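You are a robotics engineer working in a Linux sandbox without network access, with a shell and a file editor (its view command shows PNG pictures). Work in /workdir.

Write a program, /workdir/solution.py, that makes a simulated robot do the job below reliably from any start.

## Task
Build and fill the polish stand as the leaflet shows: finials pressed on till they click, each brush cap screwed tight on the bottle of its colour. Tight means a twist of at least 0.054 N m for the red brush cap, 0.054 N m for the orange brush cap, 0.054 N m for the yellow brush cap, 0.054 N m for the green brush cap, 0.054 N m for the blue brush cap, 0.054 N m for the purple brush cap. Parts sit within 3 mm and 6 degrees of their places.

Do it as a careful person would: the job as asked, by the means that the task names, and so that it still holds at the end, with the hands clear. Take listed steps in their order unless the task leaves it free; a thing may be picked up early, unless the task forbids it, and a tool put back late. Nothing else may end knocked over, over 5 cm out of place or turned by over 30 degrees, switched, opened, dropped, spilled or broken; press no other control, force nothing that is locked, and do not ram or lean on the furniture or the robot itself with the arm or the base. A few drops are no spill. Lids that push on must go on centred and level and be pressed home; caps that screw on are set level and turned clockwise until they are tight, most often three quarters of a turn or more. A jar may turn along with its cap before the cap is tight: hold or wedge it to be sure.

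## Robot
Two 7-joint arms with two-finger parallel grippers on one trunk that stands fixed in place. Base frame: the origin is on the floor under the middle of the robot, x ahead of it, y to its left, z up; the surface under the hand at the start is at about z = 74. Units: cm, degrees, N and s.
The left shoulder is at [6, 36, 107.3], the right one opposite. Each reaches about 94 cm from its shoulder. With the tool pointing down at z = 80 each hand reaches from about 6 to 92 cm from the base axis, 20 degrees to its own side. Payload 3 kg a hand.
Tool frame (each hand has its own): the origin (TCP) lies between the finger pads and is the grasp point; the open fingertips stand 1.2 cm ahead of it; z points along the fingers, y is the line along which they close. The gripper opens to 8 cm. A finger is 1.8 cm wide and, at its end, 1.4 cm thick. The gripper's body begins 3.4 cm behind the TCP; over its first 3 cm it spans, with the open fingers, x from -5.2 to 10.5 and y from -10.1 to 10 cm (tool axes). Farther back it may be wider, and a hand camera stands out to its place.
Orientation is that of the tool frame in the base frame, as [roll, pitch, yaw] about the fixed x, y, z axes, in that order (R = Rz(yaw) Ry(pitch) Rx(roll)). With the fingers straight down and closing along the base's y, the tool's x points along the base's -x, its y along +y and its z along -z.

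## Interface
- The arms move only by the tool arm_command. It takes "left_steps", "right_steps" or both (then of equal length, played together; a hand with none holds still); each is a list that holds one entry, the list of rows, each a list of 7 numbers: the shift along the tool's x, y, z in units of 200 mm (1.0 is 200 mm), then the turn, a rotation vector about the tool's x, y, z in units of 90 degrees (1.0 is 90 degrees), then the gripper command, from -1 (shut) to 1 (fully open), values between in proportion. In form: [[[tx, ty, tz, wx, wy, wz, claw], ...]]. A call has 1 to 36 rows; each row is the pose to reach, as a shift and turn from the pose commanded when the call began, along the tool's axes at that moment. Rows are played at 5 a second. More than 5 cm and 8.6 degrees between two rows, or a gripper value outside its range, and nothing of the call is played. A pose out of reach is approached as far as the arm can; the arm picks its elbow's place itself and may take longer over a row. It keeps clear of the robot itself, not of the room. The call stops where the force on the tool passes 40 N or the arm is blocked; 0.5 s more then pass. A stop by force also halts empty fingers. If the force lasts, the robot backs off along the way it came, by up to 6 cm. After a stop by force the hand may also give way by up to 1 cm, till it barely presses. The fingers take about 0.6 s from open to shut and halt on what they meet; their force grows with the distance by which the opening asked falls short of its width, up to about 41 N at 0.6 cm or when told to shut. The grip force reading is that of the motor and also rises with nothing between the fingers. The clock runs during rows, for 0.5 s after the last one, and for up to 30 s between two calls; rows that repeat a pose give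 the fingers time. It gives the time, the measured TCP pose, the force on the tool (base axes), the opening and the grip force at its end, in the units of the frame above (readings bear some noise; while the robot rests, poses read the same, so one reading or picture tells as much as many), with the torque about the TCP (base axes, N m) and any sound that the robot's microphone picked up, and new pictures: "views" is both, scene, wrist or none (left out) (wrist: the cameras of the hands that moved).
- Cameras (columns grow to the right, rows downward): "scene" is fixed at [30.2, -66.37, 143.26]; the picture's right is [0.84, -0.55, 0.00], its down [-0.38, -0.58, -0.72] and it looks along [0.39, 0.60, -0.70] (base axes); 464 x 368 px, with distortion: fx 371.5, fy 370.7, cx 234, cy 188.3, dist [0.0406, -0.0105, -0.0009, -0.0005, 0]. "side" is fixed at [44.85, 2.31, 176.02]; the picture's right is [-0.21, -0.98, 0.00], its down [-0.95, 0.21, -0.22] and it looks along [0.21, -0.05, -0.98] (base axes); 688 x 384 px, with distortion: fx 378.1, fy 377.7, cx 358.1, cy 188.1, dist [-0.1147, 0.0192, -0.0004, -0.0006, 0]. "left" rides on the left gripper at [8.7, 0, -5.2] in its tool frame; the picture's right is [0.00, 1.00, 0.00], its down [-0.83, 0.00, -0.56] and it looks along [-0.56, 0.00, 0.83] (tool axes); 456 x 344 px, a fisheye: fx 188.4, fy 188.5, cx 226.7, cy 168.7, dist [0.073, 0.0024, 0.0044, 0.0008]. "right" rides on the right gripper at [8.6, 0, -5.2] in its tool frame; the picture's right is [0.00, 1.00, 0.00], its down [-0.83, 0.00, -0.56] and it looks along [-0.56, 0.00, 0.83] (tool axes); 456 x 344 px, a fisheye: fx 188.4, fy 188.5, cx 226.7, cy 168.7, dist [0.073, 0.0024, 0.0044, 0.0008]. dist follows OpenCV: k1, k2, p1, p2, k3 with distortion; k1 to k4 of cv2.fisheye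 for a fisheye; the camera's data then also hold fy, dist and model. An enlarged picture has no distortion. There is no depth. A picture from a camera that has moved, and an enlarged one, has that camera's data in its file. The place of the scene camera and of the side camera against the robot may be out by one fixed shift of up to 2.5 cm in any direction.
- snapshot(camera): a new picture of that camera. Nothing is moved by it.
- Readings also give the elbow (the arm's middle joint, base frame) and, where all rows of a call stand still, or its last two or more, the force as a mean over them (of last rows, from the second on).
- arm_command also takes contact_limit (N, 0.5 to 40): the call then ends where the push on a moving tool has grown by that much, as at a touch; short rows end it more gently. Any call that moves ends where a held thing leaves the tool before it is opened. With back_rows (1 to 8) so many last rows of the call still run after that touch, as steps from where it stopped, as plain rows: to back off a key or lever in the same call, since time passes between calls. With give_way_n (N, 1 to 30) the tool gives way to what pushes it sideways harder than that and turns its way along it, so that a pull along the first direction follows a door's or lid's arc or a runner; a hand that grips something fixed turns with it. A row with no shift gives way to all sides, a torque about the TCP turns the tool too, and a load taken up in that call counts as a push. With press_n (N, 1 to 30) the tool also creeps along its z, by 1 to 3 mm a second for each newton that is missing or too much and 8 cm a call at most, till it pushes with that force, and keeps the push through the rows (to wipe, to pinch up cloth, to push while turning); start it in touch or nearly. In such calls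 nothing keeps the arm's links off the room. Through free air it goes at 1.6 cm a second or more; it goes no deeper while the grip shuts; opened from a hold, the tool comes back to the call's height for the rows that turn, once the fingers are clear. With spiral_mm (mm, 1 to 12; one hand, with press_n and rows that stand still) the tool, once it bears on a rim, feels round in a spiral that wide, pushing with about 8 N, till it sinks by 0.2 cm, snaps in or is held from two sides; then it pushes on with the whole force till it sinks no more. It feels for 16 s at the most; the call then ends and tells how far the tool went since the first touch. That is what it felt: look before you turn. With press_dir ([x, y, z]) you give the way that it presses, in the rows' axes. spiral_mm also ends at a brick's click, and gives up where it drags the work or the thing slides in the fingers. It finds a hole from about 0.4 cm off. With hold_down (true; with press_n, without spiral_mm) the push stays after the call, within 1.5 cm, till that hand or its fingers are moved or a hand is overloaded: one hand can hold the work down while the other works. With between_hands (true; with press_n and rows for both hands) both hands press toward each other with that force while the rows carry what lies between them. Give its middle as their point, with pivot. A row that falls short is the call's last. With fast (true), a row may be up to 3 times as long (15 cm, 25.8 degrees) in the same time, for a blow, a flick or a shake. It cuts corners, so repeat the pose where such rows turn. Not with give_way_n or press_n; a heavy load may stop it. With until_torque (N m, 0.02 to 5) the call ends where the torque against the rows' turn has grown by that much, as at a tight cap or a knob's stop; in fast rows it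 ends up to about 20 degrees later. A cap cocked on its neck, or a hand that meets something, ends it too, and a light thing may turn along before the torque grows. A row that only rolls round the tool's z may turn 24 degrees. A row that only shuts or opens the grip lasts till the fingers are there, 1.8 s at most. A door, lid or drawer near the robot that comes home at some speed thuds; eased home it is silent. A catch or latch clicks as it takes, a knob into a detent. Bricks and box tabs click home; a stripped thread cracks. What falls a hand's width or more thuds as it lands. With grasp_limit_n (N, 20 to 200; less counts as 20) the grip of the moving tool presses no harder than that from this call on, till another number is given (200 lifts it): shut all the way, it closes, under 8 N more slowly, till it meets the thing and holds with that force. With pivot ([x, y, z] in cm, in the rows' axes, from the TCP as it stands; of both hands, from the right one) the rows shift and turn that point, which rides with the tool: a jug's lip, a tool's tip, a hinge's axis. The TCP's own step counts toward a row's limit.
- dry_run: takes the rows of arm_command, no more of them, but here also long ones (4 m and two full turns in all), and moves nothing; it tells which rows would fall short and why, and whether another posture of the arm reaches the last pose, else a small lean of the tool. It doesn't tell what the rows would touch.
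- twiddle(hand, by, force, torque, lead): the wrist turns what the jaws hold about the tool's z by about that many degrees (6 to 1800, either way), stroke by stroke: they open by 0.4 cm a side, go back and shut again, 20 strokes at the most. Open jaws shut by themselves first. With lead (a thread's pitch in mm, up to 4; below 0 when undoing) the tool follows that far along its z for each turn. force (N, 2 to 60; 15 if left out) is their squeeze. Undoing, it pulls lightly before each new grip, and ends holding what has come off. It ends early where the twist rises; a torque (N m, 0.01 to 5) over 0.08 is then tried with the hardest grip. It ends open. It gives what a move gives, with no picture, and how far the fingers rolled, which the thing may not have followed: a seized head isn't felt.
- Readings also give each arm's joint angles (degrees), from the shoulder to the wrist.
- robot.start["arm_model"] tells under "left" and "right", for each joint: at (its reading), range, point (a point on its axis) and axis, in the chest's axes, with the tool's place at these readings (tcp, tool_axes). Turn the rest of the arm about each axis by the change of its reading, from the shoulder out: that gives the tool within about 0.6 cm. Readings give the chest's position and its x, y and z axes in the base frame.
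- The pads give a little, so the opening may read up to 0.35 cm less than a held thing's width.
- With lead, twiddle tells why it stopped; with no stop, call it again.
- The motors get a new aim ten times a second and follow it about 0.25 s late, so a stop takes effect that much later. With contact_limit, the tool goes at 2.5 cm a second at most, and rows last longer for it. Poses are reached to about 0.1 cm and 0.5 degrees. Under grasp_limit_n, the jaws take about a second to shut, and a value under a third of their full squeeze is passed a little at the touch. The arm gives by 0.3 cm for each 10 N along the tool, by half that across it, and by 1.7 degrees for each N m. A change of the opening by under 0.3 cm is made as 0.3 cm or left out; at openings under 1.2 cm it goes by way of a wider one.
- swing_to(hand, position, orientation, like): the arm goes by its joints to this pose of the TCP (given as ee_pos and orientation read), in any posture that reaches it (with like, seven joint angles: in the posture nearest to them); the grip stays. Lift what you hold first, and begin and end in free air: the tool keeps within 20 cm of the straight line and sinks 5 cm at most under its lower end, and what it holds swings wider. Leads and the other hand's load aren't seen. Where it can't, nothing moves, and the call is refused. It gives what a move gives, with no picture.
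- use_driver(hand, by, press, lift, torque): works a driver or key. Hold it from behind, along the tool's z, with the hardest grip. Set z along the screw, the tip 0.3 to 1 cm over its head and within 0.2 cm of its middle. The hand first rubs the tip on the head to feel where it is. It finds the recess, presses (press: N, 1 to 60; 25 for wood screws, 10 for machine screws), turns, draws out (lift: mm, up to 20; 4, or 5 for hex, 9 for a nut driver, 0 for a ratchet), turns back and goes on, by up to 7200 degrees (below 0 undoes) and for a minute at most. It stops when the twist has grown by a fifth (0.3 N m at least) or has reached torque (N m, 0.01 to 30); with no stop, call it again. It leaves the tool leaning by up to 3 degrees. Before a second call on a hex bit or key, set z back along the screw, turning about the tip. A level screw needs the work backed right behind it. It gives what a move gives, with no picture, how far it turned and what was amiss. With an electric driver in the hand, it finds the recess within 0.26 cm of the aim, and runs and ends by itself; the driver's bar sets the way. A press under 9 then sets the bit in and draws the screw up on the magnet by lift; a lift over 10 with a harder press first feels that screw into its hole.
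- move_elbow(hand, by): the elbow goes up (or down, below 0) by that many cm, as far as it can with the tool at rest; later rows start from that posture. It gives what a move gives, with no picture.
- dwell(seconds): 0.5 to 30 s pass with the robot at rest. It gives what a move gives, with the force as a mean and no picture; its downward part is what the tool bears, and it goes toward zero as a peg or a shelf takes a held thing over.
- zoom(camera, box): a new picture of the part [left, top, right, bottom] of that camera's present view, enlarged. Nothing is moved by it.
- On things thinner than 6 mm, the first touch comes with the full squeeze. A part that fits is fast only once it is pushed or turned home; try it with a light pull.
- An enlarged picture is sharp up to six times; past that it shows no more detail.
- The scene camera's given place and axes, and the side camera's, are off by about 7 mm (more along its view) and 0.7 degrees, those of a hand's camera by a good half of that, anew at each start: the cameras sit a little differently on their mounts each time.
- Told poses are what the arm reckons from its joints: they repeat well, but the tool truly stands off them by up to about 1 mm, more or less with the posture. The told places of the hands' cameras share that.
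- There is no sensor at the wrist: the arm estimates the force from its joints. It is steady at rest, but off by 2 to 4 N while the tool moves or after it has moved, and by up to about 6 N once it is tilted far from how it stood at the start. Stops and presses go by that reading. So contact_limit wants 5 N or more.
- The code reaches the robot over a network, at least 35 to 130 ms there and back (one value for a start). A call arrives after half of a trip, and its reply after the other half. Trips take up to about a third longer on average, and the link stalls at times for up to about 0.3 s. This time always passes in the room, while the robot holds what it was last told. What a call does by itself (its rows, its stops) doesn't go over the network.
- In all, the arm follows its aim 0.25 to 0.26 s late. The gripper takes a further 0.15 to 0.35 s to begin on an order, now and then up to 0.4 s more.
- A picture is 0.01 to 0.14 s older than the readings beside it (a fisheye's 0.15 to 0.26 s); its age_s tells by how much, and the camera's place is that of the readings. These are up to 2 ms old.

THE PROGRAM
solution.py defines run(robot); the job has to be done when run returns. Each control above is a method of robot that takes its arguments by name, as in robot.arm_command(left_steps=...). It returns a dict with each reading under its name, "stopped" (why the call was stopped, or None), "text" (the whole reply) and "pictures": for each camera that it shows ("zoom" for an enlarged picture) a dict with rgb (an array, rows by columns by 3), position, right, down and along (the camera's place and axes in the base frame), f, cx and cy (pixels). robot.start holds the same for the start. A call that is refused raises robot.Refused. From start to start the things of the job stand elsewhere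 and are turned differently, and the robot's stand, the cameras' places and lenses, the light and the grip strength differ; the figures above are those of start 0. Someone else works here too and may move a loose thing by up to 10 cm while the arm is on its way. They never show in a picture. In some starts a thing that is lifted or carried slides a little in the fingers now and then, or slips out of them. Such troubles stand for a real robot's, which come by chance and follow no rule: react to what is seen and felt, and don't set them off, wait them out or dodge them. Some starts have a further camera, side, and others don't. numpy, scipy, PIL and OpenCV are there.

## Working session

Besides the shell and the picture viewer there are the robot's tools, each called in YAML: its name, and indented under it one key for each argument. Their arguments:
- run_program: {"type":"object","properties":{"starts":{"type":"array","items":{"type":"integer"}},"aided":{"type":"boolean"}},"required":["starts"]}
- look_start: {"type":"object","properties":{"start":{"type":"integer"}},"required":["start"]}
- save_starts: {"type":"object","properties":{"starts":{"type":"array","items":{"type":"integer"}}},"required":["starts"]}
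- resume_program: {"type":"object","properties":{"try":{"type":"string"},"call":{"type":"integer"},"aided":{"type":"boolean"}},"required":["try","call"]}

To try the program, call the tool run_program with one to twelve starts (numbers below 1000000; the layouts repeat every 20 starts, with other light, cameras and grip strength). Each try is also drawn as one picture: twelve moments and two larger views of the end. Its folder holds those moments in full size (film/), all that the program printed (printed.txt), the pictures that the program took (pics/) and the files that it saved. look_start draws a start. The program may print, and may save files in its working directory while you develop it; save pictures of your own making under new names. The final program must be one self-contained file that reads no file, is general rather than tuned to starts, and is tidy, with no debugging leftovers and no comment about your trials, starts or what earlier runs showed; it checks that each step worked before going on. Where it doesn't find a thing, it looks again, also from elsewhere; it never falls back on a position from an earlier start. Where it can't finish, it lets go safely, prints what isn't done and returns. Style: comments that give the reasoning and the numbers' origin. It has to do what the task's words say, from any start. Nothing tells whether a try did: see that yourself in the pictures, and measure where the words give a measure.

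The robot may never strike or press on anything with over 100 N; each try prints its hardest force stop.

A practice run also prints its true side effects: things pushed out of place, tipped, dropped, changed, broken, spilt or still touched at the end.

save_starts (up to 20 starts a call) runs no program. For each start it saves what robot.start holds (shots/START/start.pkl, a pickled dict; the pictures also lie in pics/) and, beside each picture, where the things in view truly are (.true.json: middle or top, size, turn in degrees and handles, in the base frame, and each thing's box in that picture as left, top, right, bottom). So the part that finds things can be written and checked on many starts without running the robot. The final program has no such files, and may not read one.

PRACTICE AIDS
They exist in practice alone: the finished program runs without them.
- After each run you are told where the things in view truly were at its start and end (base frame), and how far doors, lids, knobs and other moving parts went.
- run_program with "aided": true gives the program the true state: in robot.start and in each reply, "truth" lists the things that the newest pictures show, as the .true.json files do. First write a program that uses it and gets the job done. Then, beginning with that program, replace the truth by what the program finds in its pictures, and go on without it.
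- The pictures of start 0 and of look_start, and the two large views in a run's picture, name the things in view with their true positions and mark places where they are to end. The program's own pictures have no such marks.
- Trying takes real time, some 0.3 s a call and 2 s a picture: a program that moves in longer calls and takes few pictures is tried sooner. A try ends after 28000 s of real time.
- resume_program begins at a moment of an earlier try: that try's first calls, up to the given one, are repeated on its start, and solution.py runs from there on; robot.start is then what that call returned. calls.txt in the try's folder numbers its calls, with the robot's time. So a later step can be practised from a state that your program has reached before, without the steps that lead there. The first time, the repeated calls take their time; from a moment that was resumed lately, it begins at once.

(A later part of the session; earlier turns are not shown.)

View /workdir/runs/045_start222/film.png

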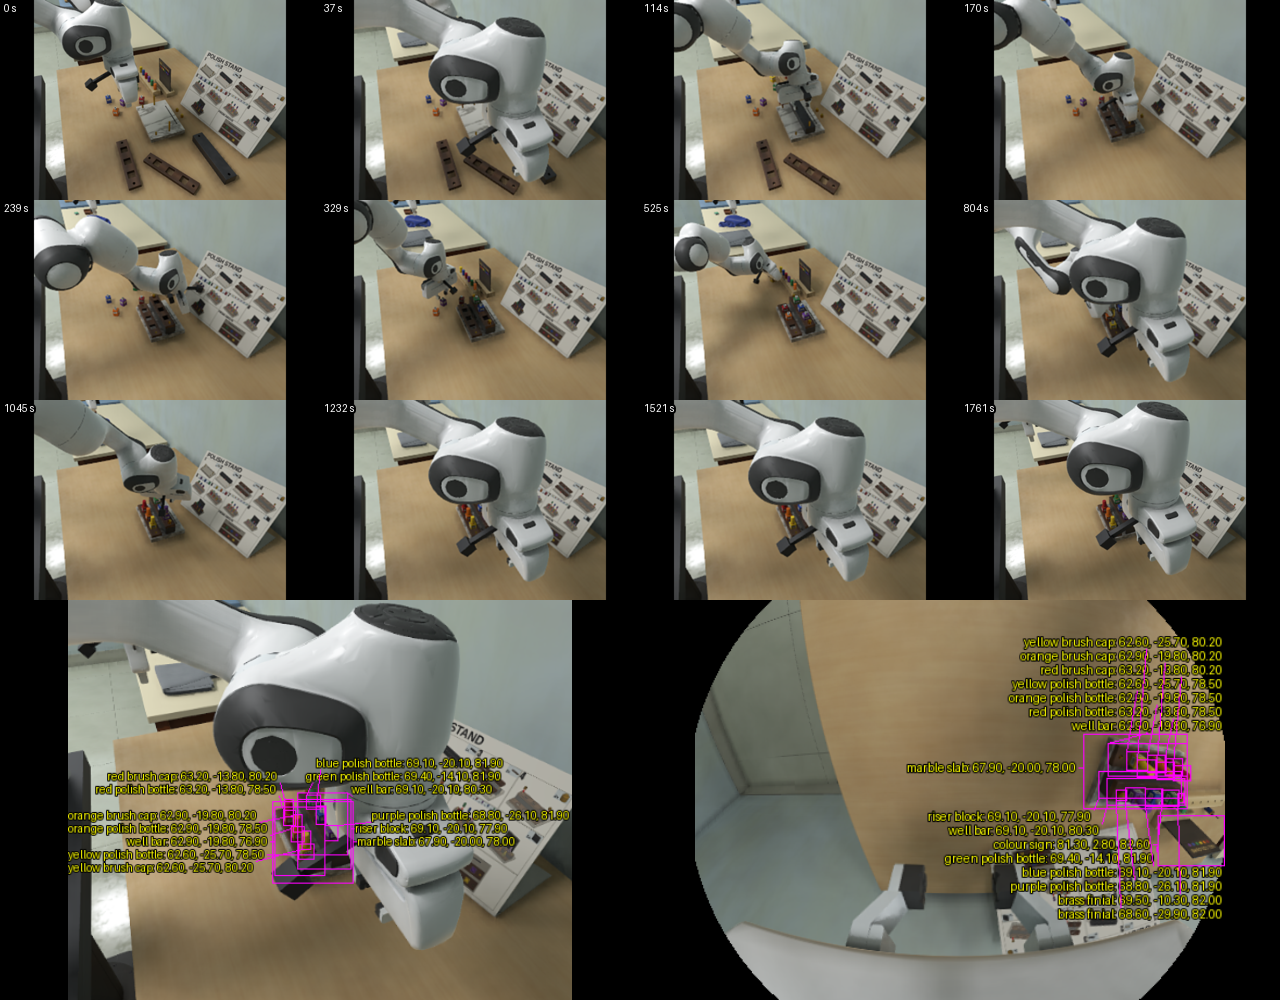

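```bash
cd /workdir && cat src/h_scene.py
```

```text
# ----------------------------------------------------------------------------------------------
# Keeping track of where things are.
# ----------------------------------------------------------------------------------------------

FRONT_ROW, BACK_ROW = ("red", "orange", "yellow"), ("green", "blue", "purple")  # from the left
COLOURS = FRONT_ROW + BACK_ROW
WORK_AREA = (36, 102, -66, 50)  # the part of the table that the hands can get at
SIDES = ((0, -10), (-75, -15), (60, -25))  # a hand's yaws and tilts for a look from three sides
LOOKOUTS = ((58, 0, 0), (70, 8, 25), (76, 28, 0), (58, 26, 0), (58, 52, 0), (40, 16, 0))  # x, y and tilt
COARSE = (0.5, 0.3, 0.2, 0.12, 0.08, 0.05)  # reaches for a fit that starts half a cm off

# The turns to try in a search. Sign and leaflet face the robot more or less.
TURNS = dict(bottle=np.arange(0, 90, 15), finial=[0], knob=[0], board=np.arange(-150, -29, 6),
             leaflet=np.arange(-140, -39, 5))


def seek_standing(views, thing, things, height=TABLE):
    """Looks for a thing that stands at this height. Gives its pose, or None."""
    kind, hidden = thing.kind, 0
    if kind == "cap":
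        kind = "knob"
    elif kind == "sign":
        kind, hidden = "board", HOLDER_HEIGHT - HOLDER_FLOOR
    rest = shift(z=0.3) @ turn(-30 * X) if kind == "leaflet" else shift(z=hidden)
    rests = [(shift(z=height) @ rest, TURNS.get(kind, np.arange(-180, 0, 5)))]
    others = [other for other in things if other is not thing]
    T = search(views, Thing(kind, thing.colour), others, rests, WORK_AREA)
    return None if T is None else T @ shift(z=-hidden)


def on_side(thing):
    """The pose of a thing that lies on the plane z = 0, with its top toward x."""
    return shift(z=thing.shape.halves[0, 0]) @ turn(90 * Y) @ pose(-thing.shape.centres[0])


def best_lean(views, thing, things, point):
    """Tries all the ways in which a small thing may lie with its middle near a point. Gives the best
    evidence and the pose that has it."""
    def tumbling(trial):
        return Freedom(trial.T @ pose(centre), (0.5, 0.5, 0.5, 10, 10, 10 * is_square), [trial])

    others, centre = [other for other in things if other is not thing], thing.shape.centres[0]
    masks, is_square = [open_ground(view, thing, others) for view in views], thing.shape.turns != ROUND
    shifts = grid(*[spread(-0.8, 0.8, 0.4)] * 3)
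    starts = []
    for lean in (0, 25, 50, 72, 90, 108, 180):
        yaws, spins = range(0, 360 if lean % 180 else 1, 20), range(0, 90 if is_square else 1, 30)
        for yaw, spin in itertools.product(yaws, spins):
            T = pose(point) @ turn(yaw * Z) @ turn(lean * Y) @ turn(spin * Z) @ pose(-centre)
            scores = sum(likeness(view, thing, mask, T, shifts) for view, mask in zip(views, masks))
            starts.append((scores.max(), pose(shifts[scores.argmax()]) @ T))
    starts = [T for _, T in sorted(starts, key=lambda start: -start[0])[:40]]
    return weigh(views, thing, others, starts, tumbling, COARSE[:5])


def seek_fallen(views, thing, things):
    """Looks for a small thing that may have landed anyhow, on the table or on something else, by
    its colour in pictures from several sides. Gives its pose, or None."""
    heights = TABLE + spread(0.8, 11, 0.6)
    points = grid(spread(*WORK_AREA[:2], 0.6), spread(*WORK_AREA[2:], 0.6), heights)
    likes = []
    for view in views:
        like = colour_map(view, thing.colour) * open_ground(view, thing, things)
        like = cv2.GaussianBlur(like, (0, 0), view.focal * thing.shape.halves[0, 0] / 50)
        pixels = view.project(points.reshape(-1, len(heights), 3)).astype(np.float32)
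        likes.append(cv2.remap(like, pixels, None, cv2.INTER_LINEAR).ravel())
    likes = np.sort(likes, 0)
    merit = likes[-2] + likes.mean(0) / 2  # it takes two pictures to fix a point
    best = (PRESENT, None)
    for _ in range(3):
        if merit.max() > 0.3:
            point = points[merit.argmax()]
            merit[np.linalg.norm(points - point, axis=1) < 2.5] = 0
            best = max(best, best_lean(views, thing, things, point), key=lambda found: found[0])
    note("fallen", thing.name, best[0])
    return best[1]


class Scene:
    """The things, the two arms, and the looking that keeps the poses true."""

    def __init__(self, robot):
        self.right, self.left = self.arms = Arm(robot, "right"), Arm(robot, "left")
        self.slab, self.leaflet = Thing("slab", "white"), Thing("leaflet", "white")
        self.sign, self.holder, self.rack = Thing("sign", "black"), Thing("holder", None), Thing("rack", None)
        self.riser = Thing("riser", "black")
        self.bars = [Thing("bar", "brown", "well bar") for _ in range(2)]
        self.bottles = {c: Thing("bottle", c, c + " bottle") for c in COLOURS}
        self.caps = {c: Thing("cap", c, c + " cap") for c in COLOURS}
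        self.finials = [Thing("finial", "brass") for _ in range(2)]
        # In the order of finding them: big things first, so that no small one is seen in them.
        self.all = [self.slab, self.leaflet, self.sign, self.holder, self.riser, *self.bars,
                    *self.bottles.values(), *self.caps.values(), self.rack, *self.finials]

    @property
    def things(self):
        return [thing for thing in self.all if thing.T is not None]

    def riders(self, base):
        """All that sits on a thing, and on those in turn."""
        return [rider for thing in self.things if thing.base is base for rider in [thing] + self.riders(thing)]

    @staticmethod
    def root(thing):
        """The loose thing at the bottom of the pile that this one is part of."""
        while thing.base is not None:
            thing = thing.base
        return thing

    def move_to(self, thing, T):
        """Notes a new pose of a thing, which takes its riders along."""
        motion = T @ inv(thing.T)
        for part in [thing] + self.riders(thing):
            part.T = motion @ part.T

    def other(self, arm):
        return self.left if arm is self.right else self.right

    def use(self, arm):
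        """Makes an arm ready for work and takes the other one out of the way."""
        self.other(arm).park(self.things)
        if arm.wound and not arm.held:
            arm.park(self.things)
        return arm

    def overlook(self, arm, y, x=57.7, tilt=0):
        """A wide picture from above."""
        self.use(arm).travel(arm.within_reach(shift(x, y, CLEAR) @ tool_down(0, tilt)), self.things)
        return arm.picture(WIDE)

    def circle(self, arm, point, stations, radius=11):
        """Pictures of a point from several sides: (distance, yaw, tilt) for each."""
        views = []
        for station in stations:
            T = arm.facing(point, *station)
            arm.travel(arm.within_reach(shift(z=max(0, TABLE + 22 - T[2, 3])) @ T), self.things)
            views.append(arm.look(point + radius * grid((-1, 1), (-1, 1), [0])))
        return views

    def survey(self):
        """Finds everything and works out how the cameras sit on their mounts.

        A mount's error of several mm shifts all that the camera sees in a way that turns with
        the hand, so pictures of the same things from several sides give it away.
        """
        right, left = self.arms
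        wide = [self.overlook(right, -50)]
        for y in (-24, -4, 14, -40):
            wide.append(self.overlook(right, y))
            right.table = np.median([view.image[:300] for view in wide], (0, 1, 2))
            if self.find_slab(wide[-1]):
                break
        else:
            raise Setback("the slab is not to be seen")
        mounts = [Freedom(np.eye(4), [0.5] * 6, eye=arm) for arm in self.arms]
        coarse = (1.4, 1.0, 0.7, 0.5, 0.3, 0.2, 0.1)
        views = wide[-1:] + self.circle(right, apply(self.slab.T, 3 * Z),
                                        ((29, 0, 0), (36, 35, 15), (29, 90, -5), (29, -80, -25)))
        trials = []
        for T in (self.slab.T, self.slab.T @ turn(180 * Z)):  # only its posts tell front from back
            self.slab.T, right.error, mounts[0].total = T, np.eye(4), np.zeros(6)
            freedoms = [mounts[0], on_table(self.slab, 1.0)]
            for count in range(1, len(views) + 1):  # one more side at a time keeps each edge within reach
                support, _ = fit(views[:count], [self.slab], self.things, freedoms, coarse)[self.slab]
            trials.append((support, self.slab.T, right.error, mounts[0].total))
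        note("slab", *[t[0] for t in trials])
        _, self.slab.T, right.error, mounts[0].total = max(trials, key=lambda trial: trial[0])

        wide += [self.overlook(left, y) for y in (28, self.slab.T[1, 3] + 16)]
        left.table = np.median([view.image[:300] for view in wide[-2:]], (0, 1, 2))
        fit(wide[-1:], [self.slab], self.things, mounts[1:], coarse)
        wide.append(self.overlook(left, 0, 68, 25))  # the back of the table, for what stands tall
        for thing in self.all:
            self.find_in(wide, thing)
        bottles = [b.T[:3, 3] for b in self.bottles.values() if b.T is not None] or [self.slab.T[:3, 3]]
        views += self.circle(left, np.mean(bottles, 0) + 2 * Z, ((29, 60, -25), (36, -20, 15), (29, -100, -5)))
        views += [view for view in wide if view not in views]
        subjects = [thing for thing in self.things if thing is not self.leaflet]
        freedoms = mounts + [on_table(thing) for thing in subjects]
        fit(views, subjects, self.things, freedoms, (0.5, 0.35, 0.25))
        freedoms += [Freedom(view.tool, [0.03] * 6, views=[view]) for view in views]  # each posture's sag
        fit(views, subjects, self.things, freedoms, (0.2, 0.12, 0.08, 0.05))
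        for thing in self.all:
            if not self.find_in(views, thing) and thing.colour:
                with contextlib.suppress(Missing):  # it is looked for again when its turn has come
                    self.hunt(thing, lambda fresh: self.find_in(fresh, thing))

    def find_slab(self, view):
        """Looks for the slab in a picture. Tells whether it was found."""
        def loosely(thing):  # the camera's height and tilt are not known well yet
            return Freedom(pose(thing.T[:3, 3]), (0.5, 0.5, 0.5, 0.5, 0.5, 3), [thing])

        T = search([view], self.slab, [], [(shift(z=TABLE), np.arange(-180, 0, 5))], WORK_AREA, loosely)
        if T is not None:
            self.slab.T = shift(*T[:2, 3], TABLE) @ turn(yaw_of(T) * Z)
        return T is not None

    def find_in(self, views, thing):
        """Looks in these pictures for a thing whose place is not known. Tells whether it now is."""
        if thing.T is None and thing.colour:
            height = dict(cap=RACK_HEIGHT, sign=HOLDER_FLOOR).get(thing.kind, 0)
            thing.T = seek_standing(views, thing, self.things, TABLE + height)
            if thing is self.sign and thing.T is not None:
                self.holder.T, thing.base = thing.T @ shift(z=-height), self.holder
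            if thing.kind == "cap":
                self.find_rack()
        return thing.T is not None

    def find_rack(self):
        """The rack has the table's colour, so it is found by the row of caps that stand in it."""
        caps = list(self.caps.values())
        if all(cap.T is not None and cap.base is None for cap in caps):
            points = np.array([cap.T[:2, 3] for cap in caps])
            along = np.linalg.svd(points - points.mean(0))[2][0]
            self.rack.T = shift(*points.mean(0), TABLE) @ turn(math.degrees(math.atan2(along[1], along[0])) * Z)
            for cap in caps:
                cap.base = self.rack

    def measure(self, arm, views, subjects, reaches=(0.18, 0.12, 0.08, 0.05)):
        """Refits things, and what the hand holds, to pictures taken from about one posture."""
        sag = (0, 0, 0.05, 0.04, 0.04, 0)  # sideways it cannot be told from a shift of the things
        freedoms = [Freedom(pose(arm.tool[:3, 3]), sag, [arm.held] * bool(arm.held), views)]
        for thing in self.things:
            riders = self.riders(thing)
            if thing is arm.held:
                thing.T = views[-1].tool @ arm.grip
                freedoms.append(Freedom(views[-1].tool, (0.06, 0.06, 0.06, 0.4, 0.7, 0.4), [thing]))
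            elif thing.base is None and any(t in subjects for t in [thing] + riders):
                freedoms.append(on_table(thing, also=riders))
            elif thing in subjects:  # it has only its play on the base
                freedoms.append(on_table(thing, 0.04, 2.0 if thing.kind == "bottle" else 0.1, riders))
        support = fit(views, subjects, self.things, freedoms, reaches)
        arm.sag = views[-1].tool @ inv(arm.told)
        if arm.held:
            arm.grip = inv(views[-1].tool) @ arm.held.T
        return support

    def nearest_free(self, point):
        return min((arm for arm in self.arms if not arm.held), key=lambda arm: norm(point - arm.shoulder))

    def inspect(self, thing, point):
        """Looks closely how a small thing lies. Gives its pose, or None if it is not there."""
        arm = self.use(self.nearest_free(point))
        views = self.circle(arm, point, [(26, yaw * arm.sign, tilt) for yaw, tilt in SIDES], 4)
        evidence, T = best_lean(views, thing, self.things, point)
        note("inspect", evidence, vec(T), T[:3, 2])
        if abs(T[2, 3] - TABLE) < 0.3 and T[2, 2] > 0.99:
            T = shift(*T[:2, 3], TABLE) @ turn(yaw_of(T) * Z)
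        return T if evidence > PRESENT else None

    def relocate(self, views, thing):
        """Finds a thing anew in these pictures, and with it all that it stands on or carries.
        Tells whether it was found."""
        root = self.root(thing)
        group = [root] + self.riders(root)
        if len(group) == 1:
            T = None if thing.kind == "cap" else seek_standing(views, thing, self.things)
            if thing.kind in SMALL:
                T = seek_fallen(views, thing, self.things) if T is None else T
                T = None if T is None else self.inspect(thing, apply(T, thing.shape.centres[0]))
            thing.T = thing.T if T is None else T
            return T is not None

        # What stands on top shows best. Where it is found, the group is turned about it till the
        # edges of all fit.
        anchor = max(group, key=lambda t: (t.kind in ("cap", "sign"), t is thing and not self.riders(t),
                                           t.kind == "bottle", t.kind == "bar", t.T[2, 3]))
        T = seek_standing(views, anchor, [t for t in self.things if t not in group], anchor.T[2, 3])
        if T is None:
            return False
        trials = [(0.6, root.T)]  # a true fit finds over 0.75 of the edges
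        offset = pose(-anchor.T[:3, 3]) @ root.T
        for angle in range(-60, 61, 5):
            self.move_to(root, pose(T[:3, 3]) @ turn(angle * Z) @ offset)
            support = fit(views, group, self.things, [on_table(root, also=group[1:])], COARSE[:4])
            trials.append((share_found(support), root.T))
        best = max(trials, key=lambda trial: trial[0])
        note("group", root.name, best[0], vec(best[1]))
        self.move_to(root, best[1])
        return best is not trials[0]

    def hunt(self, thing, found):
        """Takes pictures till found(pictures) is true: first round the thing's last place, from
        three sides, then all over the table. Gives the pictures."""
        free = [arm for arm in self.arms if not arm.held]
        point = np.r_[(self.slab if thing.T is None else thing).T[:2, 3], TABLE + 2]
        nearest = self.nearest_free(point)
        stations = [(nearest, nearest.facing(point, 36, yaw * nearest.sign, tilt)) for yaw, tilt in SIDES]
        stations += [(arm, shift(x, y * arm.sign, CLEAR) @ tool_down(0, tilt))
                     for arm in free for x, y, tilt in LOOKOUTS]
        views = []
        for arm, T in stations:
            self.use(arm).travel(arm.within_reach(T), self.things)
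            views.append(arm.picture(WIDE))
            if len(views) > 1 and found(views[-3:]):
                return views
        raise Missing(thing, "is nowhere to be seen")
```

```bash
cd /workdir && cat dev/strip.py; ls runs/045_start222/pics | wc -l; ls runs/045_start222/pics | grep png | sed -n '150,260p' | tr '\n' ' '; grep -n twiddle runs/045_start222/calls.txt | tail -8
```

```text
import sys,glob,cv2,numpy as np
d,a,b=sys.argv[1],int(sys.argv[2]),int(sys.argv[3]); S=int(sys.argv[4]) if len(sys.argv)>4 else 260
fs=sorted((int(f.split('/')[-1].split('_')[0]),f) for f in glob.glob(f'/workdir/runs/{d}/pics/*_zoom.png'))[a:b]
ims=[]
for n,f in fs:
    im=cv2.imread(f).astype(float); im=cv2.resize(np.clip(im*160/np.percentile(im,75),0,255).astype(np.uint8),(S,S),interpolation=cv2.INTER_AREA); cv2.putText(im,str(n),(5,22),0,.7,(0,0,255),2); ims.append(im)
while len(ims)%6: ims.append(ims[0]*0)
cv2.imwrite('/workdir/v/'+(sys.argv[5] if len(sys.argv)>5 else 'a')+'.png',np.vstack([np.hstack(ims[k:k+6]) for k in range(0,len(ims),6)]))
570
594_zoom.png 596_zoom.png 598_zoom.png 601_zoom.png 604_zoom.png 606_zoom.png 608_zoom.png 610_zoom.png 612_zoom.png 614_zoom.png 617_zoom.png 619_zoom.png 621_zoom.png 623_zoom.png 625_zoom.png 627_zoom.png 629_zoom.png 632_zoom.png 635_zoom.png 638_zoom.png 640_zoom.png 642_zoom.png 644_zoom.png 646_zoom.png 648_zoom.png 651_zoom.png 653_zoom.png 655_zoom.png 657_zoom.png 659_zoom.png 661_zoom.png 663_zoom.png 665_zoom.png 668_zoom.png 672_zoom.png 674_zoom.png 676_zoom.png 678_zoom.png 680_zoom.png 682_zoom.png 685_zoom.png 687_zoom.png 689_zoom.png 691_zoom.png 693_zoom.png 695_zoom.png 697_zoom.png 701_zoom.png 704_zoom.png 707_zoom.png 709_zoom.png 711_zoom.png 713_zoom.png 716_zoom.png 718_zoom.png 721_zoom.png 723_zoom.png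 725_zoom.png 727_zoom.png 729_zoom.png 731_zoom.png 733_zoom.png 735_zoom.png 738_zoom.png 741_zoom.png 743_zoom.png 745_zoom.png 747_zoom.png 749_zoom.png 751_zoom.png 754_zoom.png 756_zoom.png 758_zoom.png 760_zoom.png 763_zoom.png 765_zoom.png 767_zoom.png 769_zoom.png 772_zoom.png 775_zoom.png 777_zoom.png 779_zoom.png 781_zoom.png 783_zoom.png 785_zoom.png 788_zoom.png 790_zoom.png 792_zoom.png 794_zoom.png 797_zoom.png 799_zoom.png 801_zoom.png 805_zoom.png 809_zoom.png 812_zoom.png 814_zoom.png 816_zoom.png 818_zoom.png 820_zoom.png 822_zoom.png 825_zoom.png 827_zoom.png 829_zoom.png 831_zoom.png 833_zoom.png 835_zoom.png 837_zoom.png 839_zoom.png 842_zoom.png 845_zoom.png 847_zoom.png 368:368 763.0 s twiddle
369:369 775.4 s twiddle
402:402 878.1 s twiddle
403:403 890.3 s twiddle
435:435 992.2 s twiddle
436:436 1004.3 s twiddle
465:465 1097.6 s twiddle
466:466 1109.6 s twiddle
```

```bash
cd /workdir && cat src/j_steps.py
```

```text
# ----------------------------------------------------------------------------------------------
# The job.
# ----------------------------------------------------------------------------------------------

CAP_RESTS, CAP_TIGHT = 4.08, 3.63  # the height of a cap's rim over its bottle's foot
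TWIST = 0.14  # N m; 0.054 is asked for, and the wrist's reading wavers by up to 0.06
LEAD = 3  # mm a turn: a cap sinks by 0.45 cm in the turn and a half that it takes
ATTEMPTS = 12  # for each step; standing a fallen bottle up again can take several


class Job(Hands):
    """The leaflet's steps, and what to do when one of them goes wrong."""

    def steps(self):
        """The leaflet's steps in their order: each part and its place. A place is worked out only
        when its turn has come, since a bar may have gone on either way round."""
        slab, (front_bar, back_bar) = self.slab, self.bars
        yield self.riser, Place(slab, shift(0, POST_Y, SLAB_HEIGHT), POST_TOP - SLAB_HEIGHT)
        yield front_bar, Place(slab, shift(0, PIN_Y, SLAB_HEIGHT), PIN_TOP - SLAB_HEIGHT)
        level = SLAB_HEIGHT + RISER_HEIGHT
        yield back_bar, Place(slab, shift(0, POST_Y, level), POST_TOP - level)
        level += BAR_HEIGHT + 0.1  # a finial comes to rest 0.1 short of its click
        for finial, x in zip(self.finials, (-POST_X, POST_X)):
            yield finial, Place(slab, shift(x, POST_Y, level), POST_TOP - level)
        for bar, row in ((back_bar, BACK_ROW), (front_bar, FRONT_ROW)):
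            for colour, x in zip(row, (-WELL_PITCH, 0, WELL_PITCH)):
                way_round = np.sign(bar.T[:3, 0] @ slab.T[:3, 0])
                yield self.bottles[colour], Place(bar, shift(x * way_round), BAR_HEIGHT)
        # The front row first: a hand that turns there would strike the caps of the back row.
        for colour in ("orange", "red", "yellow", "green", "purple", "blue"):
            yield self.caps[colour], Place(self.bottles[colour], shift(z=CAP_RESTS), NECK_TOP + STEM - CAP_RESTS)
        yield self.sign, Place(slab, shift(0, SLOT_Y, SLAB_HEIGHT - SLOT_DEPTH), SLOT_DEPTH)

    def upright_over(self, thing, grasp, gap):
        """The arm that best stands over a round thing like this, and the grasp turned for it."""
        obstacles = self.obstacles(thing)
        options = []
        for arm in self.arms:
            spin, cost = best_spin(arm, thing, thing.T, grasp, gap, obstacles)
            options.append((cost + norm((arm.tool - thing.T)[:2, 3]) / 100, arm, spin @ grasp))
        cost, arm, grasp = min(options, key=lambda option: option[0])
        if cost == math.inf:
            raise Setback(f"no hand can stand upright over the {thing.name}")
        return self.use(arm), grasp

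    def press_home(self, finial):
        """Presses a finial down with the shut fingertips till it clicks, which takes about 15 N.
        The arm gives way by about 0.5 cm for each 10 N, so each step adds about 4 N. It also
        creeps sideways, which would jam the finial on its post, so each step takes that back."""
        def clicked():
            return sum(arm.clicks for arm in self.arms) > self.finials.index(finial)

        arm, grasp = self.upright_over(finial, shift(z=FINIAL_HEIGHT + 1.2) @ DOWN, 0)
        touch, back = finial.T @ grasp, np.zeros(2)
        arm.travel(shift(z=3) @ touch, self.things)
        arm.set_gap(0)
        for depth in np.arange(-0.2, 2.5, 0.2):
            if clicked() or arm.force[2] > 32:
                break
            arm.line(shift(*back, -depth) @ touch, 0.3)
            back += 0.8 * (touch - arm.tool)[:2, 3]
        arm.go(shift(z=5) @ touch, 0.8)
        if not clicked():
            raise Setback("the finial did not click")
        finial.T = shift(z=-0.1) @ finial.T

    def tighten(self, cap):
        """Screws down a cap that rests on its bottle's thread. The square well holds the bottle."""
        grasp = min(grasps("cap"), key=lambda g: g.cost)
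        arm, turned = self.upright_over(cap, grasp.pose, grasp.width + OPEN_BY)
        self.approach(arm, cap, grasp._replace(pose=turned))
        for _ in range(4):  # the last go proves the one before: a tight cap turns no more
            stopped = arm.twiddle(by=720, torque=TWIST, lead=LEAD)
            tight = "twist" in (stopped or "") and arm.reading["fingers rolled"] < 25
            if tight:
                break
        cap.T = cap.base.T @ shift(z=CAP_TIGHT)
        self.let_go(arm)
        if not tight:
            raise Setback(f"the {cap.name} is not tight")
        if not self.check_seat(arm, cap):
            # It has bound part way, so it is cocked: undone, it settles level on the thread.
            self.approach(arm, cap, grasp._replace(pose=inv(cap.T) @ shift(z=-4.8) @ arm.tool))
            arm.twiddle(by=-720, lead=-LEAD)
            cap.T = cap.base.T @ shift(z=CAP_RESTS)
            raise Setback(f"the {cap.name} did not run down its thread")

    def install(self, thing, place):
        """One step of the leaflet, taken up from wherever the last attempt has left it."""
        if thing.base is not place.base:
            arm = next((arm for arm in self.arms if arm.held), None) or self.fetch(thing, place)
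            self.put(arm, place)
            if thing is self.sign:
                arm = self.use(self.other(arm))
                self.watch(arm, place)
            if not self.check_seat(arm, thing):
                thing.base = None
                raise Missing(thing, "does not sit in its place")
        if thing.kind == "finial":
            self.press_home(thing)
        elif thing.kind == "cap":
            self.tighten(thing)

    def put_down(self, arm):
        """Lowers a load, just as it hangs, onto the nearest free part of the table."""
        thing = self.use(arm).held
        middle = thing.corners().mean(0)
        radius = np.linalg.norm(thing.corners() - middle, axis=1).max() + 5
        free = min(self.free_spots(thing, radius) or self.free_spots(thing, 0),
                   key=lambda spot: norm((spot.T[:3, 3] - middle)[:2]))
        over = shift(*(free.T[:3, 3] - middle)[:2], TABLE + 4 - thing.corners()[:, 2].min())
        arm.travel(over @ arm.tool, self.things)
        arm.line(shift(z=-7) @ arm.tool, 0.2, contact_limit=6)
        self.let_go(arm)

    def set_aside(self, arm):
        """Gets rid of a load, upright on a spare spot if it can."""
        spot = next((spot for spot in self.spare_spots(arm.held) if self.suited(arm, spot)), None)
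        if spot:
            with contextlib.suppress(Setback):
                self.put(arm, spot)
        if arm.held:
            self.put_down(arm)

    def recover(self, thing, place, setback):
        """Gets the hands clear after a setback and finds out how things stand now."""
        missing = setback.thing if isinstance(setback, Missing) else None
        for arm in self.arms:
            if arm.tool[2, 3] < TABLE + 24:
                if not arm.held:
                    arm.set_gap(arm.gap + LET_GO_BY)
                arm.line(shift(z=4) @ arm.tool, 0.6, rest=3, contact_limit=15)
            arm.untangle()
            if arm.held and arm.held is missing:
                self.put_down(arm)
            elif arm.held and not missing:
                if arm.held is self.sign:
                    return  # it stands nowhere but in a slot, so it is best kept in the hand
                self.set_aside(arm)
        lost = missing or thing

        def found(views):
            if lost is thing and thing.base is None and self.is_seated(views, thing, place.T):
                thing.T, thing.base = place.T, place.base  # it fell into its place
                return True
            return self.find_in(views, lost) if lost.T is None else self.relocate(views, lost)

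        views = self.hunt(lost, found)
        note("found", lost.name, vec(lost.T))
        for other in self.things:  # what else is loose may have been moved too
            if other.base is None and other.kind in ("riser", "bar", "bottle", "finial") and other is not thing:
                if 0 < weigh(views, other, self.things, [other.T])[0] < PRESENT:
                    self.relocate(views, other)
                    note("also", other.name, vec(other.T))

    def persist(self, thing, place):
        """Does a step, looking again and trying anew after each setback."""
        setback = Missing(thing) if thing.T is None else None
        for _ in range(ATTEMPTS):
            try:
                if setback:
                    self.recover(thing, place, setback)
                return self.install(thing, place)
            except Setback as new:
                print(f"Setback at the {thing.name}: {new}.")
                setback = new
        raise setback

    def withdraw(self):
        """Leaves both hands empty and well above the table."""
        for arm in self.arms:
            with contextlib.suppress(Setback):
                if arm.held:
                    self.set_aside(arm)
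            with contextlib.suppress(Setback):
                if arm.held:  # there is no way to a free spot: down till it rests on something
                    arm.line(shift(z=TABLE - arm.tool[2, 3]) @ arm.tool, 0.3, contact_limit=6)
                    self.let_go(arm)
            with contextlib.suppress(Setback):
                arm.rise()


def run(robot):
    """Does the job, or as much of it as it can, and leaves the hands clear."""
    job = Job(robot)
    done = []
    try:
        job.survey()
        for thing, place in job.steps():
            job.persist(thing, place)
            done.append(thing)
        print("The stand is built and filled.")
    except Exception as trouble:  # whatever it is, the hands have to let go and get clear
        note(traceback.format_exc())
        parts = [job.riser, *job.bars, *job.finials, *job.bottles.values(), *job.caps.values(), job.sign]
        print(f"Giving up: {trouble}. Not done: {', '.join(p.name for p in parts if p not in done)}.")
    job.withdraw()
```

```bash
cd /workdir && cat src/i_job.py
```

```text
# ----------------------------------------------------------------------------------------------
# Taking things and setting them down.
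# ----------------------------------------------------------------------------------------------

SEATED = 0.3  # the task's 3 mm
FINGERTIPS = ((180, 0.9), (0, 0.9), (90, 1.45), (-90, 1.45))  # shut: their yaw, and half their width that way


class Place(collections.namedtuple("Place", "base seat depth")):
    """Where a thing is to go: its base (None for the table), its pose on that, and how far it has
    to be lowered from the first touch."""

    @property
    def T(self):
        return self.seat if self.base is None else self.base.T @ self.seat

    def tool(self, arm, height):
        """The tool pose that holds the arm's load this high over its seat."""
        return shift(z=height) @ self.T @ inv(arm.grip)

    def misfit(self, thing):
        """How far the worst corner of a thing is over or under its seat."""
        return abs(thing.corners() - thing.corners(self.T))[:, 2].max()


class Hands(Scene):
    """The scene with the skills that move one thing from where it is to a place."""

    def obstacles(self, thing):
        return Obstacles([other for other in self.things if other is not thing])

    def stand(self):
        """The parts that make up the stand's frame so far."""
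        return [self.slab] + [t for t in self.riders(self.slab) if t.kind in ("riser", "bar")]

    def confirm(self, arm, thing):
        """Looks whether a thing is where it is thought to be, and measures it there."""
        views = [arm.look(thing.corners(), 25)]
        evidence, T = weigh(views, thing, self.things, near(thing, thing.T))
        note("confirm", thing.name, evidence, vec(inv(thing.T) @ T))
        if evidence < PRESENT:
            thing.tried.clear()  # no grasp is to blame
            raise Missing(thing)
        root = self.root(thing)
        self.move_to(root, T @ inv(thing.T) @ root.T)
        self.measure(arm, views, [thing])

    def approach(self, arm, thing, grasp):
        """Brings the open fingers round a thing, after a last look at it from just above."""
        self.use(arm).set_gap(grasp.width + OPEN_BY)
        aside = shift(0, -14, 7) if thing is self.sign else np.eye(4)  # seen edge on, it shows too little
        arm.travel(arm.within_reach(shift(z=6) @ thing.T @ aside @ grasp.pose), self.things)
        self.confirm(arm, thing)
        arm.go(shift(z=3.5) @ thing.T @ grasp.pose, 1.0, rest=0, contact_limit=10)
        arm.go(thing.T @ grasp.pose, 0.4, rest=2, contact_limit=10)

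    def grab(self, arm, thing, grasp):
        """Shuts the fingers and checks by their gap that the thing is between them."""
        arm.set_gap(0)
        if abs(arm.gap - grasp.width) > min(0.4, grasp.width / 2):
            raise Missing(thing, "is not between the fingers")

    def pick(self, thing, move, wider=0.0):
        """Grasps a thing and lifts it. With wider, the fingers come at it askew."""
        arm, grasp = move.arm, move.grasp
        note("plan", thing.name, move.arm.side, vec(move.grasp.pose), move.cost)
        thing.tried[arm, move.index] += 1
        self.approach(arm, thing, Grasp(inv(thing.T) @ move.tools[0], grasp.width + wider, 0))
        self.grab(arm, thing, grasp)
        if wider:
            thing.T = arm.tool @ inv(grasp.pose)
        # While it still stands on its base its height is known, which makes this the best moment
        # to measure how it lies in the fingers.
        self.measure(arm, [arm.look(thing.corners())], [thing])
        arm.hold(thing, inv(arm.tool) @ thing.T)
        note("grip", vec(arm.grip @ grasp.pose))
        arm.go(shift(z=5.5) @ arm.sag @ arm.aim, 0.8)  # that clears a bottle, known or not

    def look_at_load(self, arm, also=()):
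        """Takes pictures of the load and follows it if it has slid between the pads. The sign is
        edge on to its own hand's camera, so the other hand looks as well."""
        thing = arm.held
        views = [arm.look([*thing.corners(), *also])]
        tool, things = views[0].tool, self.things
        if thing is self.sign:
            views.append(self.other(arm).look(thing.corners(), 25))
            things.append(types.SimpleNamespace(T=tool, shape=views[0].hand))  # it hides a part
        T = slid_to(views, thing, things, tool, arm.grip, arm.first_grip)
        if T is not None:
            arm.grip, thing.T = inv(tool) @ T, T
        return views[0]

    def aim_at(self, arm, place):
        """Measures the load and the place in the same pictures, so that the camera's own errors
        fall out of the difference."""
        thing, views, bases = arm.held, [], []
        if place.base is not None:
            bases = [place.base]
            if place.base not in (self.rack, self.holder):
                bases = list(dict.fromkeys(self.stand() + bases))
            views = [arm.look(bases[0].corners())]
            if thing is self.riser and len(views[0].edges(self.slab, self.things)[0]) < 40:
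                arm.go(shift(x=-6) @ arm.tool, rest=3)  # it hides the slab, so a look past its side
                views = [arm.look(self.slab.corners())]
        mouth = grid((-1.5, 1.5), (-1.5, 1.5), place.depth + thing.shape.corners()[..., 2].min())
        views.append(self.look_at_load(arm, apply(place.T, mouth)))
        if bases:
            self.measure(arm, views, bases, (0.5, 0.3, 0.2))
        support = self.measure(arm, views, bases + [thing] * (thing is not self.sign))
        if bases and share_found({base: support[base] for base in bases}) < 0.55:  # 0.75 and up is usual
            raise Missing(bases[0])

    def lower(self, arm, place):
        """Lowers the load into its place: gently at the rim, more firmly once it is guided. The
        parts have under 0.1 cm of play, so now and then one has to feel its way off a rim."""
        def height(tool):
            return (tool @ arm.grip - place.T)[2, 3]

        arm.go(place.tool(arm, place.depth + 0.4), 0.3, rest=2, contact_limit=12)
        note("hover", vec(inv(place.T) @ arm.held.T))
        for goal, step, limit in ((max(place.depth - 0.6, 0), 0.1, 8), (0, 0.25, 18)):
            if height(arm.tool) > goal + 0.15:
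                aim = arm.sag @ arm.aim
                arm.line(shift(z=goal - height(aim)) @ aim, step, contact_limit=limit)
            if place.depth and height(arm.tool) > goal + SEATED:
                note("rim", vec(inv(place.T) @ arm.held.T))
                arm.feel()
        note("deep", vec(inv(place.T) @ arm.held.T))

    def slot_in(self, arm, place):
        """The slot is only 0.1 wider and longer than the sign, which also hides it. So the corner
        under the hand goes in first, well inside the slot's length; it is drawn against the
        slot's end, and then the other corner is let down."""
        grasp = inv(arm.grip)

        def tool(depth, inward, lean):
            return place.T @ shift(0, across, place.depth - depth) @ on_corner(grasp, lean, inward) @ grasp

        for across in (0, -0.07, 0.07, -0.14, 0.14, -0.21, 0.21):
            arm.go(tool(-0.6, 0.8, 7), 0.3, rest=2)
            arm.line(tool(0.8, 0.8, 7), 0.12, contact_limit=8)
            note("peck", across, vec(inv(tool(0.8, 0.8, 7) @ arm.grip) @ arm.held.T))
            if arm.tool[2, 3] < tool(0.5, 0.8, 7)[2, 3]:
                # Drawing 0.6 too far keeps the corner at the end; the sign gives way in the pads.
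                # Turning back 2.2 degrees too far then makes up for that at the hand's height.
                arm.go(tool(0.8, -0.6, 7), 0.2)
                for lean in (5, 3, 1, -1, -2.2):
                    arm.go(tool(0.8, -0.6, lean), 0.15, rest=0)
                note("level", vec(inv(place.T) @ arm.held.T))
                arm.line(tool(place.depth, -0.6, -2.2), 0.15, rest=2, contact_limit=10)
                note("down", vec(inv(place.T) @ arm.held.T))
                arm.held.T = shift(z=arm.tool[2, 3] - tool(place.depth, 0, 0)[2, 3]) @ place.T
                arm.grip = inv(arm.tool) @ arm.held.T  # as it should lie now; the next look tells
                break

    def watch(self, arm, place):
        """Sets a hand where it sees the face of the sign at a place: over the caps, but under the
        other hand, and with 4 cm to spare for that arm's moves. From there it measures the base,
        whose ends show badly to a hand that looks along the sign."""
        obstacles = Obstacles(self.things)
        for distance, tilt, angle in itertools.product((32, 40, 50), (25, 38, 10), (30, 45, 60)):
            T = arm.facing(apply(place.T, 12 * Z), distance, yaw_of(place.T) + 90 - angle * arm.sign, tilt)
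            if hand_cost(arm, T, arm.gap, obstacles) < 3 and arm.room(T, obstacles, arm.gap) > 2.9:
                if arm.can_reach([T, shift(y=-4 * arm.sign) @ T]):
                    arm.travel(T, self.things)
                    parts = [t for t in [place.base] + self.riders(place.base) if t is not self.sign]
                    self.measure(arm, [arm.look(place.base.corners(), 30)], parts, COARSE)
                    return

    def suited(self, arm, place):
        """The place with its seat turned as suits the hand that holds the load, or None."""
        obstacles = self.obstacles(arm.held)
        places = [place._replace(seat=place.seat @ turn(angle * Z)) for angle in arm.held.shape.turns]
        # The load never lies in the fingers quite as planned, hence the slack.
        costs = [hand_cost(arm, place.tool(arm, 0), arm.gap + LET_GO_BY, obstacles, 0.2) for place in places]
        return next((places[k] for k in np.argsort(costs)
                     if costs[k] < math.inf and self.feasible(arm, [places[k].tool(arm, 0)])), None)

    def put(self, arm, place):
        """Brings the load to its place and lets it go there, once it is seen to be down."""
        thing = self.use(arm).held
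        for _ in range(3):
            place = self.suited(arm, place)
            if place is None:
                raise Setback(f"the {thing.name} cannot be set down as it is held")
            arm.travel(place.tool(arm, place.depth + 1.5), self.things)
            if thing is self.sign:
                self.watch(self.other(arm), place)
            self.aim_at(arm, place)
            if thing is self.sign:
                self.slot_in(arm, place)
            else:
                self.lower(arm, place)
            if thing.kind in LONG and thing.T[2, 3] - place.T[2, 3] < 0.7:
                self.look_at_load(arm)  # with one end held up, it may only have swung in the pads
            note("misfit", place.misfit(thing))
            if place.misfit(thing) < SEATED + 0.1:
                arm.held, thing.T, thing.base = None, place.T, place.base
                return self.let_go(arm)
            arm.go(shift(z=place.depth + 1.5 - thing.T[2, 3] + place.T[2, 3]) @ arm.tool, 0.4, rest=3)
        raise Setback(f"the {thing.name} does not go in")

    def let_go(self, arm):
        """Opens the fingers a little and draws them straight up."""
        arm.held = None
        arm.set_gap(arm.gap + LET_GO_BY)
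        arm.go(shift(z=5) @ arm.sag @ arm.aim, 1.0, rest=3)

    def is_seated(self, views, thing, T):
        """Whether a thing shows at this pose on the stand. Its hole or post leaves it no way
        sideways, so that what offset there is tells its height."""
        def rising(trial):
            return Freedom(T, (0.04, 0.04, 0.5, 0.3, 1.0, 0.3), [trial])

        evidence, seen = weigh(views, thing, self.things, [T], rising, (0.3, 0.2, 0.12))
        note("seated", thing.name, evidence, vec(inv(T) @ seen))
        offsets = thing.corners(seen) - thing.corners(T)
        return evidence > PRESENT and max(abs(offsets[:, 2]).max(), norm(offsets.mean(0))) < SEATED

    def check_seat(self, arm, thing):
        """Looks whether a thing that has been let go sits where it should."""
        views, known = [arm.look(thing.corners(), 40)], self.slab.T
        self.measure(arm, views, [t for t in self.stand() if t is not thing], (0.3, 0.2, 0.12, 0.08))
        seated = self.is_seated(views, thing, thing.T)
        self.move_to(self.slab, known)  # such a close look shows too little of the stand to go by
        return seated

    def free_spots(self, thing, radius):
        """Places on the table with this much room round them, the handiest first."""
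        obstacles = self.obstacles(thing)
        spots = [shift(x, y, TABLE) @ turn(90 * Z) for x, y in grid(spread(42, 78, 4), spread(-52, 40, 4))]
        return [Place(None, T, 0) for T in sorted(spots, key=lambda T: norm(T[:2, 3] - (54, 0)))
                if np.linalg.norm(obstacles.cloud[:, :2] - T[:2, 3], axis=1).min() > radius
                and obstacles.room(thing.shape, shift(z=6) @ T @ shift(z=-3 * (thing.kind != "cap"))) > 2.9]

    def spare_spots(self, thing):
        """Where a thing can be left upright for a while, the handiest first."""
        if thing is self.sign:
            return [Place(self.holder, shift(z=HOLDER_FLOOR), HOLDER_HEIGHT - HOLDER_FLOOR)]
        if thing.kind != "cap":
            return self.free_spots(thing, 6)[:8] + self.free_spots(thing, 14)[:4]
        caps = [cap for cap in self.things if cap.kind == "cap" and cap is not thing]
        holes = [Place(self.rack, shift(RACK_PITCH * (k - 2.5), 0, RACK_HEIGHT), STEM) for k in range(6)]
        return [hole for hole in holes
                if self.rack.T is not None and all(norm((hole.T - cap.T)[:3, 3]) > 2 for cap in caps)]

    def feasible(self, arm, tools):
        """Whether the arm gets to these poses, coming from above and leaving that way."""
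        if math.inf in map(arm.strain, tools):
            return False
        if all(T[2, 2] < -0.85 for T in tools):  # within 30 degrees of upright, strain is right
            return True
        return self.use(arm).can_reach([shift(z=z) @ T for T in tools for z in (6, 0, 6)])

    def plan(self, thing, start, end, wider=0.0):
        """The easiest move that takes a thing from one pose to another, or None."""
        options = moves(self.arms, thing, start, end, self.things, wider)
        return next((move for move in options if self.feasible(move.arm, move.tools)), None)

    def fetch(self, thing, place):
        """Takes a thing into a hand that can bring it to its place. Gives that arm."""
        if thing.base is self.holder:
            return self.pull_out(thing, place)
        for _ in range(4):
            move = self.plan(thing, thing.T, place.T)
            if move:
                self.pick(thing, move)
                return move.arm
            if not (self.relay(thing, place) or self.lay_out(thing, place) or self.rake(thing, place)):
                break
        raise Setback(f"neither hand can bring the {thing.name} to its place")

    def relay(self, thing, place):
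        """Takes a thing to a spot from which a hand can bring it on. Tells whether there is one."""
        options = []
        for spot in self.spare_spots(thing) if self.plan(thing, thing.T, thing.T) else ():
            first = self.plan(thing, thing.T, spot.T)
            second = first and self.plan(thing, spot.T, place.T)
            if second:
                options.append((first.cost + second.cost, first, spot))
        if options:
            _, move, spot = min(options, key=lambda option: option[0])
            note("relay", thing.name, move.arm.side, vec(spot.seat))
            self.pick(thing, move)
            self.put(move.arm, spot)
        return bool(options)

    def lay_out(self, thing, place):
        """To stand a fallen thing up, the hand has to lean far over from the side of its top. Where
        there is no room for that, it is first laid elsewhere. Tells whether that was of any use."""
        middle = pose(apply(thing.T, thing.shape.centres[0]))
        for skew in (0, 15, -15, 30, -30) if thing.T[2, 2] < 0.95 else ():
            # The fingers may stand askew, since the thing turns with them as they shut.
            start, wider = middle @ turn(skew * Z) @ inv(middle) @ thing.T, abs(skew) / 22
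            if not self.plan(thing, start, start, wider):
                continue
            goals = [place] + self.spare_spots(thing)[-3:]
            for spot, yaw in itertools.product(self.free_spots(thing, 14)[:12:3], (90, 45, 135, 0, 180)):
                spot = spot._replace(seat=spot.seat @ turn(yaw * Z) @ on_side(thing))
                move = self.plan(thing, start, spot.T, wider)
                if move and any(self.plan(thing, spot.T, goal.T) for goal in goals):
                    note("lay out", thing.name, skew, move.arm.side, vec(spot.seat))
                    self.pick(thing, move, wider)
                    self.put(move.arm, spot)
                    return True
        return False

    def rake(self, thing, place):
        """Draws a thing aside with the shut fingertips, where the hand, which is 20 cm wide, has no
        room to grasp it. Tells whether that was of any use."""
        obstacles, middle = self.obstacles(thing), thing.corners().mean(0)
        is_long = thing.kind in LONG
        if not is_long and self.plan(thing, thing.T, thing.T):
            return False
        least = min(0.5, obstacles.room(thing.shape, pose(Z) @ thing.T) - 0.3)
        for pull, heading in itertools.product(range(2, 9), (90, -90) if is_long else range(0, 360, 15)):
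            way = pose(middle) @ turn((yaw_of(thing.T) + heading) * Z)
            along, back, bottom, top = way[:3, 0], *apply(inv(way), thing.corners())[:, (0, 2, 2)].T
            if any(obstacles.room(thing.shape, pose(k * along + Z) @ thing.T) < least for k in range(1, pull + 1)):
                continue
            end = pose(pull * along) @ thing.T
            for (yaw, half), tilt, arm in itertools.product(FINGERTIPS, (0, 12, 25), self.arms):
                tip = shift(back.min() - half - 0.1, 0, max(bottom.min() + 0.5, top.max() - 1.3))
                tools = [way @ shift(x) @ tip @ tool_down(yaw, tilt) @ shift(z=-1.2) for x in (-0.6, pull)]
                if sum(hand_cost(arm, T, 0, obstacles) for T in tools) < math.inf:
                    if not self.plan(thing, end, place.T if is_long else end):
                        break
                    note("rake", arm.side, pull, heading, yaw, tilt)
                    self.approach(arm, thing, Grasp(inv(thing.T) @ tools[0], -OPEN_BY, 0))
                    arm.go(tools[1], 0.4, rest=2, contact_limit=15)
                    thing.T = end
                    self.let_go(arm)
                    self.hunt(thing, lambda views: self.relocate(views, thing))
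                    return True
        return False

    def pull_out(self, sign, place):
        """Takes the sign out of its holder. The fingers have to lie along its faces, which leaves
        a far sign out of reach. But a hand that leans toward the robot reaches farther, the more so
        with its fingers wide open: the far one tips the sign and its light holder toward the hand.
        The holder settles back as the sign comes out."""
        def leaning(lean):
            short = min(SIGN_HELD * math.sin(math.radians(lean)), 3.2)  # open fingers span 4 each way
            met = sign.T @ shift(z=SIGN_HELD) @ turn(lean * X) @ shift(0, -short, -SIGN_HELD)
            for move in moves(self.arms, sign, met, place.T, self.things):
                yield move.cost + 2 * (lean > 0), lean, short, move

        for _, lean, short, move in heapq.merge(*map(leaning, range(0, 37, 3))):
            in_slot = [place.T @ on_corner(move.grasp.pose, angle) @ move.grasp.pose for angle in (8, -4)]
            if self.feasible(move.arm, move.tools + in_slot):
                break
        else:
            raise Setback("neither hand can bring the sign to its place")
        arm, grasp = move.arm, move.grasp
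        note("plan", arm.side, lean, vec(grasp.pose), move.cost)
        sign.tried[arm, move.index] += 1
        self.approach(arm, sign, Grasp(inv(sign.T) @ move.tools[0], grasp.width + 2 * short, 0))
        edge = shift(0, -self.holder.shape.halves[0, 1], -HOLDER_FLOOR)
        for angle in range(lean + 1):  # no further than it takes to keep it within reach
            tipped = sign.T @ edge @ turn(angle * X) @ inv(edge)
            if arm.strain(tipped @ grasp.pose) <= arm.strain(move.tools[0]):
                break
        arm.go(tipped @ grasp.pose, 0.3)
        for gap in np.arange(arm.gap - 1, 1.2, -1):  # by steps, so that it is not flung over
            arm.set_gap(gap)
        self.grab(arm, sign, grasp)
        arm.hold(sign, inv(grasp.pose))
        arm.go(tipped @ shift(z=5.5) @ grasp.pose, 0.4)
        return arm
```

```bash
cd /workdir && ls runs/045_start222/pics | grep zoom.png | sort -n | awk '{print NR-1, $0}' | sed -n '75,115p' | tr '\n' ' '; sed -n 455,520p runs/045_start222/calls.txt | tr '\n' ';'
```

```text
74 326_zoom.png 75 329_zoom.png 76 334_zoom.png 77 339_zoom.png 78 340_zoom.png 79 346_zoom.png 80 353_zoom.png 81 357_zoom.png 82 362_zoom.png 83 363_zoom.png 84 371_zoom.png 85 376_zoom.png 86 384_zoom.png 87 388_zoom.png 88 392_zoom.png 89 398_zoom.png 90 399_zoom.png 91 406_zoom.png 92 409_zoom.png 93 417_zoom.png 94 422_zoom.png 95 426_zoom.png 96 431_zoom.png 97 432_zoom.png 98 440_zoom.png 99 445_zoom.png 100 453_zoom.png 101 458_zoom.png 102 462_zoom.png 103 467_zoom.png 104 468_zoom.png 105 475_zoom.png 106 480_zoom.png 107 488_zoom.png 108 492_zoom.png 109 496_zoom.png 110 501_zoom.png 111 502_zoom.png 112 508_zoom.png 113 512_zoom.png 114 520_zoom.png 455 1036.2 s arm_command;456 1039.3 s arm_command;457 1040.7 s arm_command;458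 1042.9 s arm_command;459 1043.0 s zoom;460 1044.5 s arm_command;461 1046.5 s arm_command;462 1046.6 s zoom;463 1048.2 s arm_command;464 1051.0 s arm_command;465 1097.6 s twiddle;466 1109.6 s twiddle;467 1111.0 s arm_command;468 1113.2 s arm_command;469 1113.2 s zoom;470 1117.5 s arm_command;471 1118.7 s arm_command;472 1122.5 s arm_command;473 1122.6 s zoom;474 1123.8 s arm_command;475 1126.6 s arm_command;476 1130.2 s arm_command;477 1130.3 s zoom;478 1133.7 s arm_command;479 1133.8 s zoom;480 1138.4 s arm_command;481 1139.4 s arm_command;482 1139.5 s zoom;483 1143.2 s arm_command;484 1147.7 s arm_command;485 1147.7 s zoom;486 1149.8 s arm_command;487 1149.9 s zoom;488 1152.4 s arm_command;489 1152.5 s zoom;490 1154.7 s arm_command;491 1154.8 s zoom;492 1157.5 s arm_command;493 1157.5 s zoom;494 1161.0 s arm_command;495 1161.1 s zoom;496 1165.0 s arm_command;497 1169.5 s arm_command;498 1169.5 s zoom;499 1171.6 s arm_command;500 1171.7 s zoom;501 1174.2 s arm_command;502 1174.2 s zoom;503 1176.6 s arm_command;504 1176.7 s zoom;505 1179.4 s arm_command;506 1179.5 s zoom;507 1183.0 s arm_command;508 1183.1 s zoom;509 1185.7 s arm_command;510 1185.8 s zoom;511 1189.2 s arm_command;512 1189.3 s zoom;513 1194.0 s arm_command;514 1195.0 s arm_command;515 1195.0 s zoom;516 1198.8 s arm_command;517 1203.2 s arm_command;518 1203.3 s zoom;519 1205.4 s arm_command;520 1205.5 s zoom;
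```

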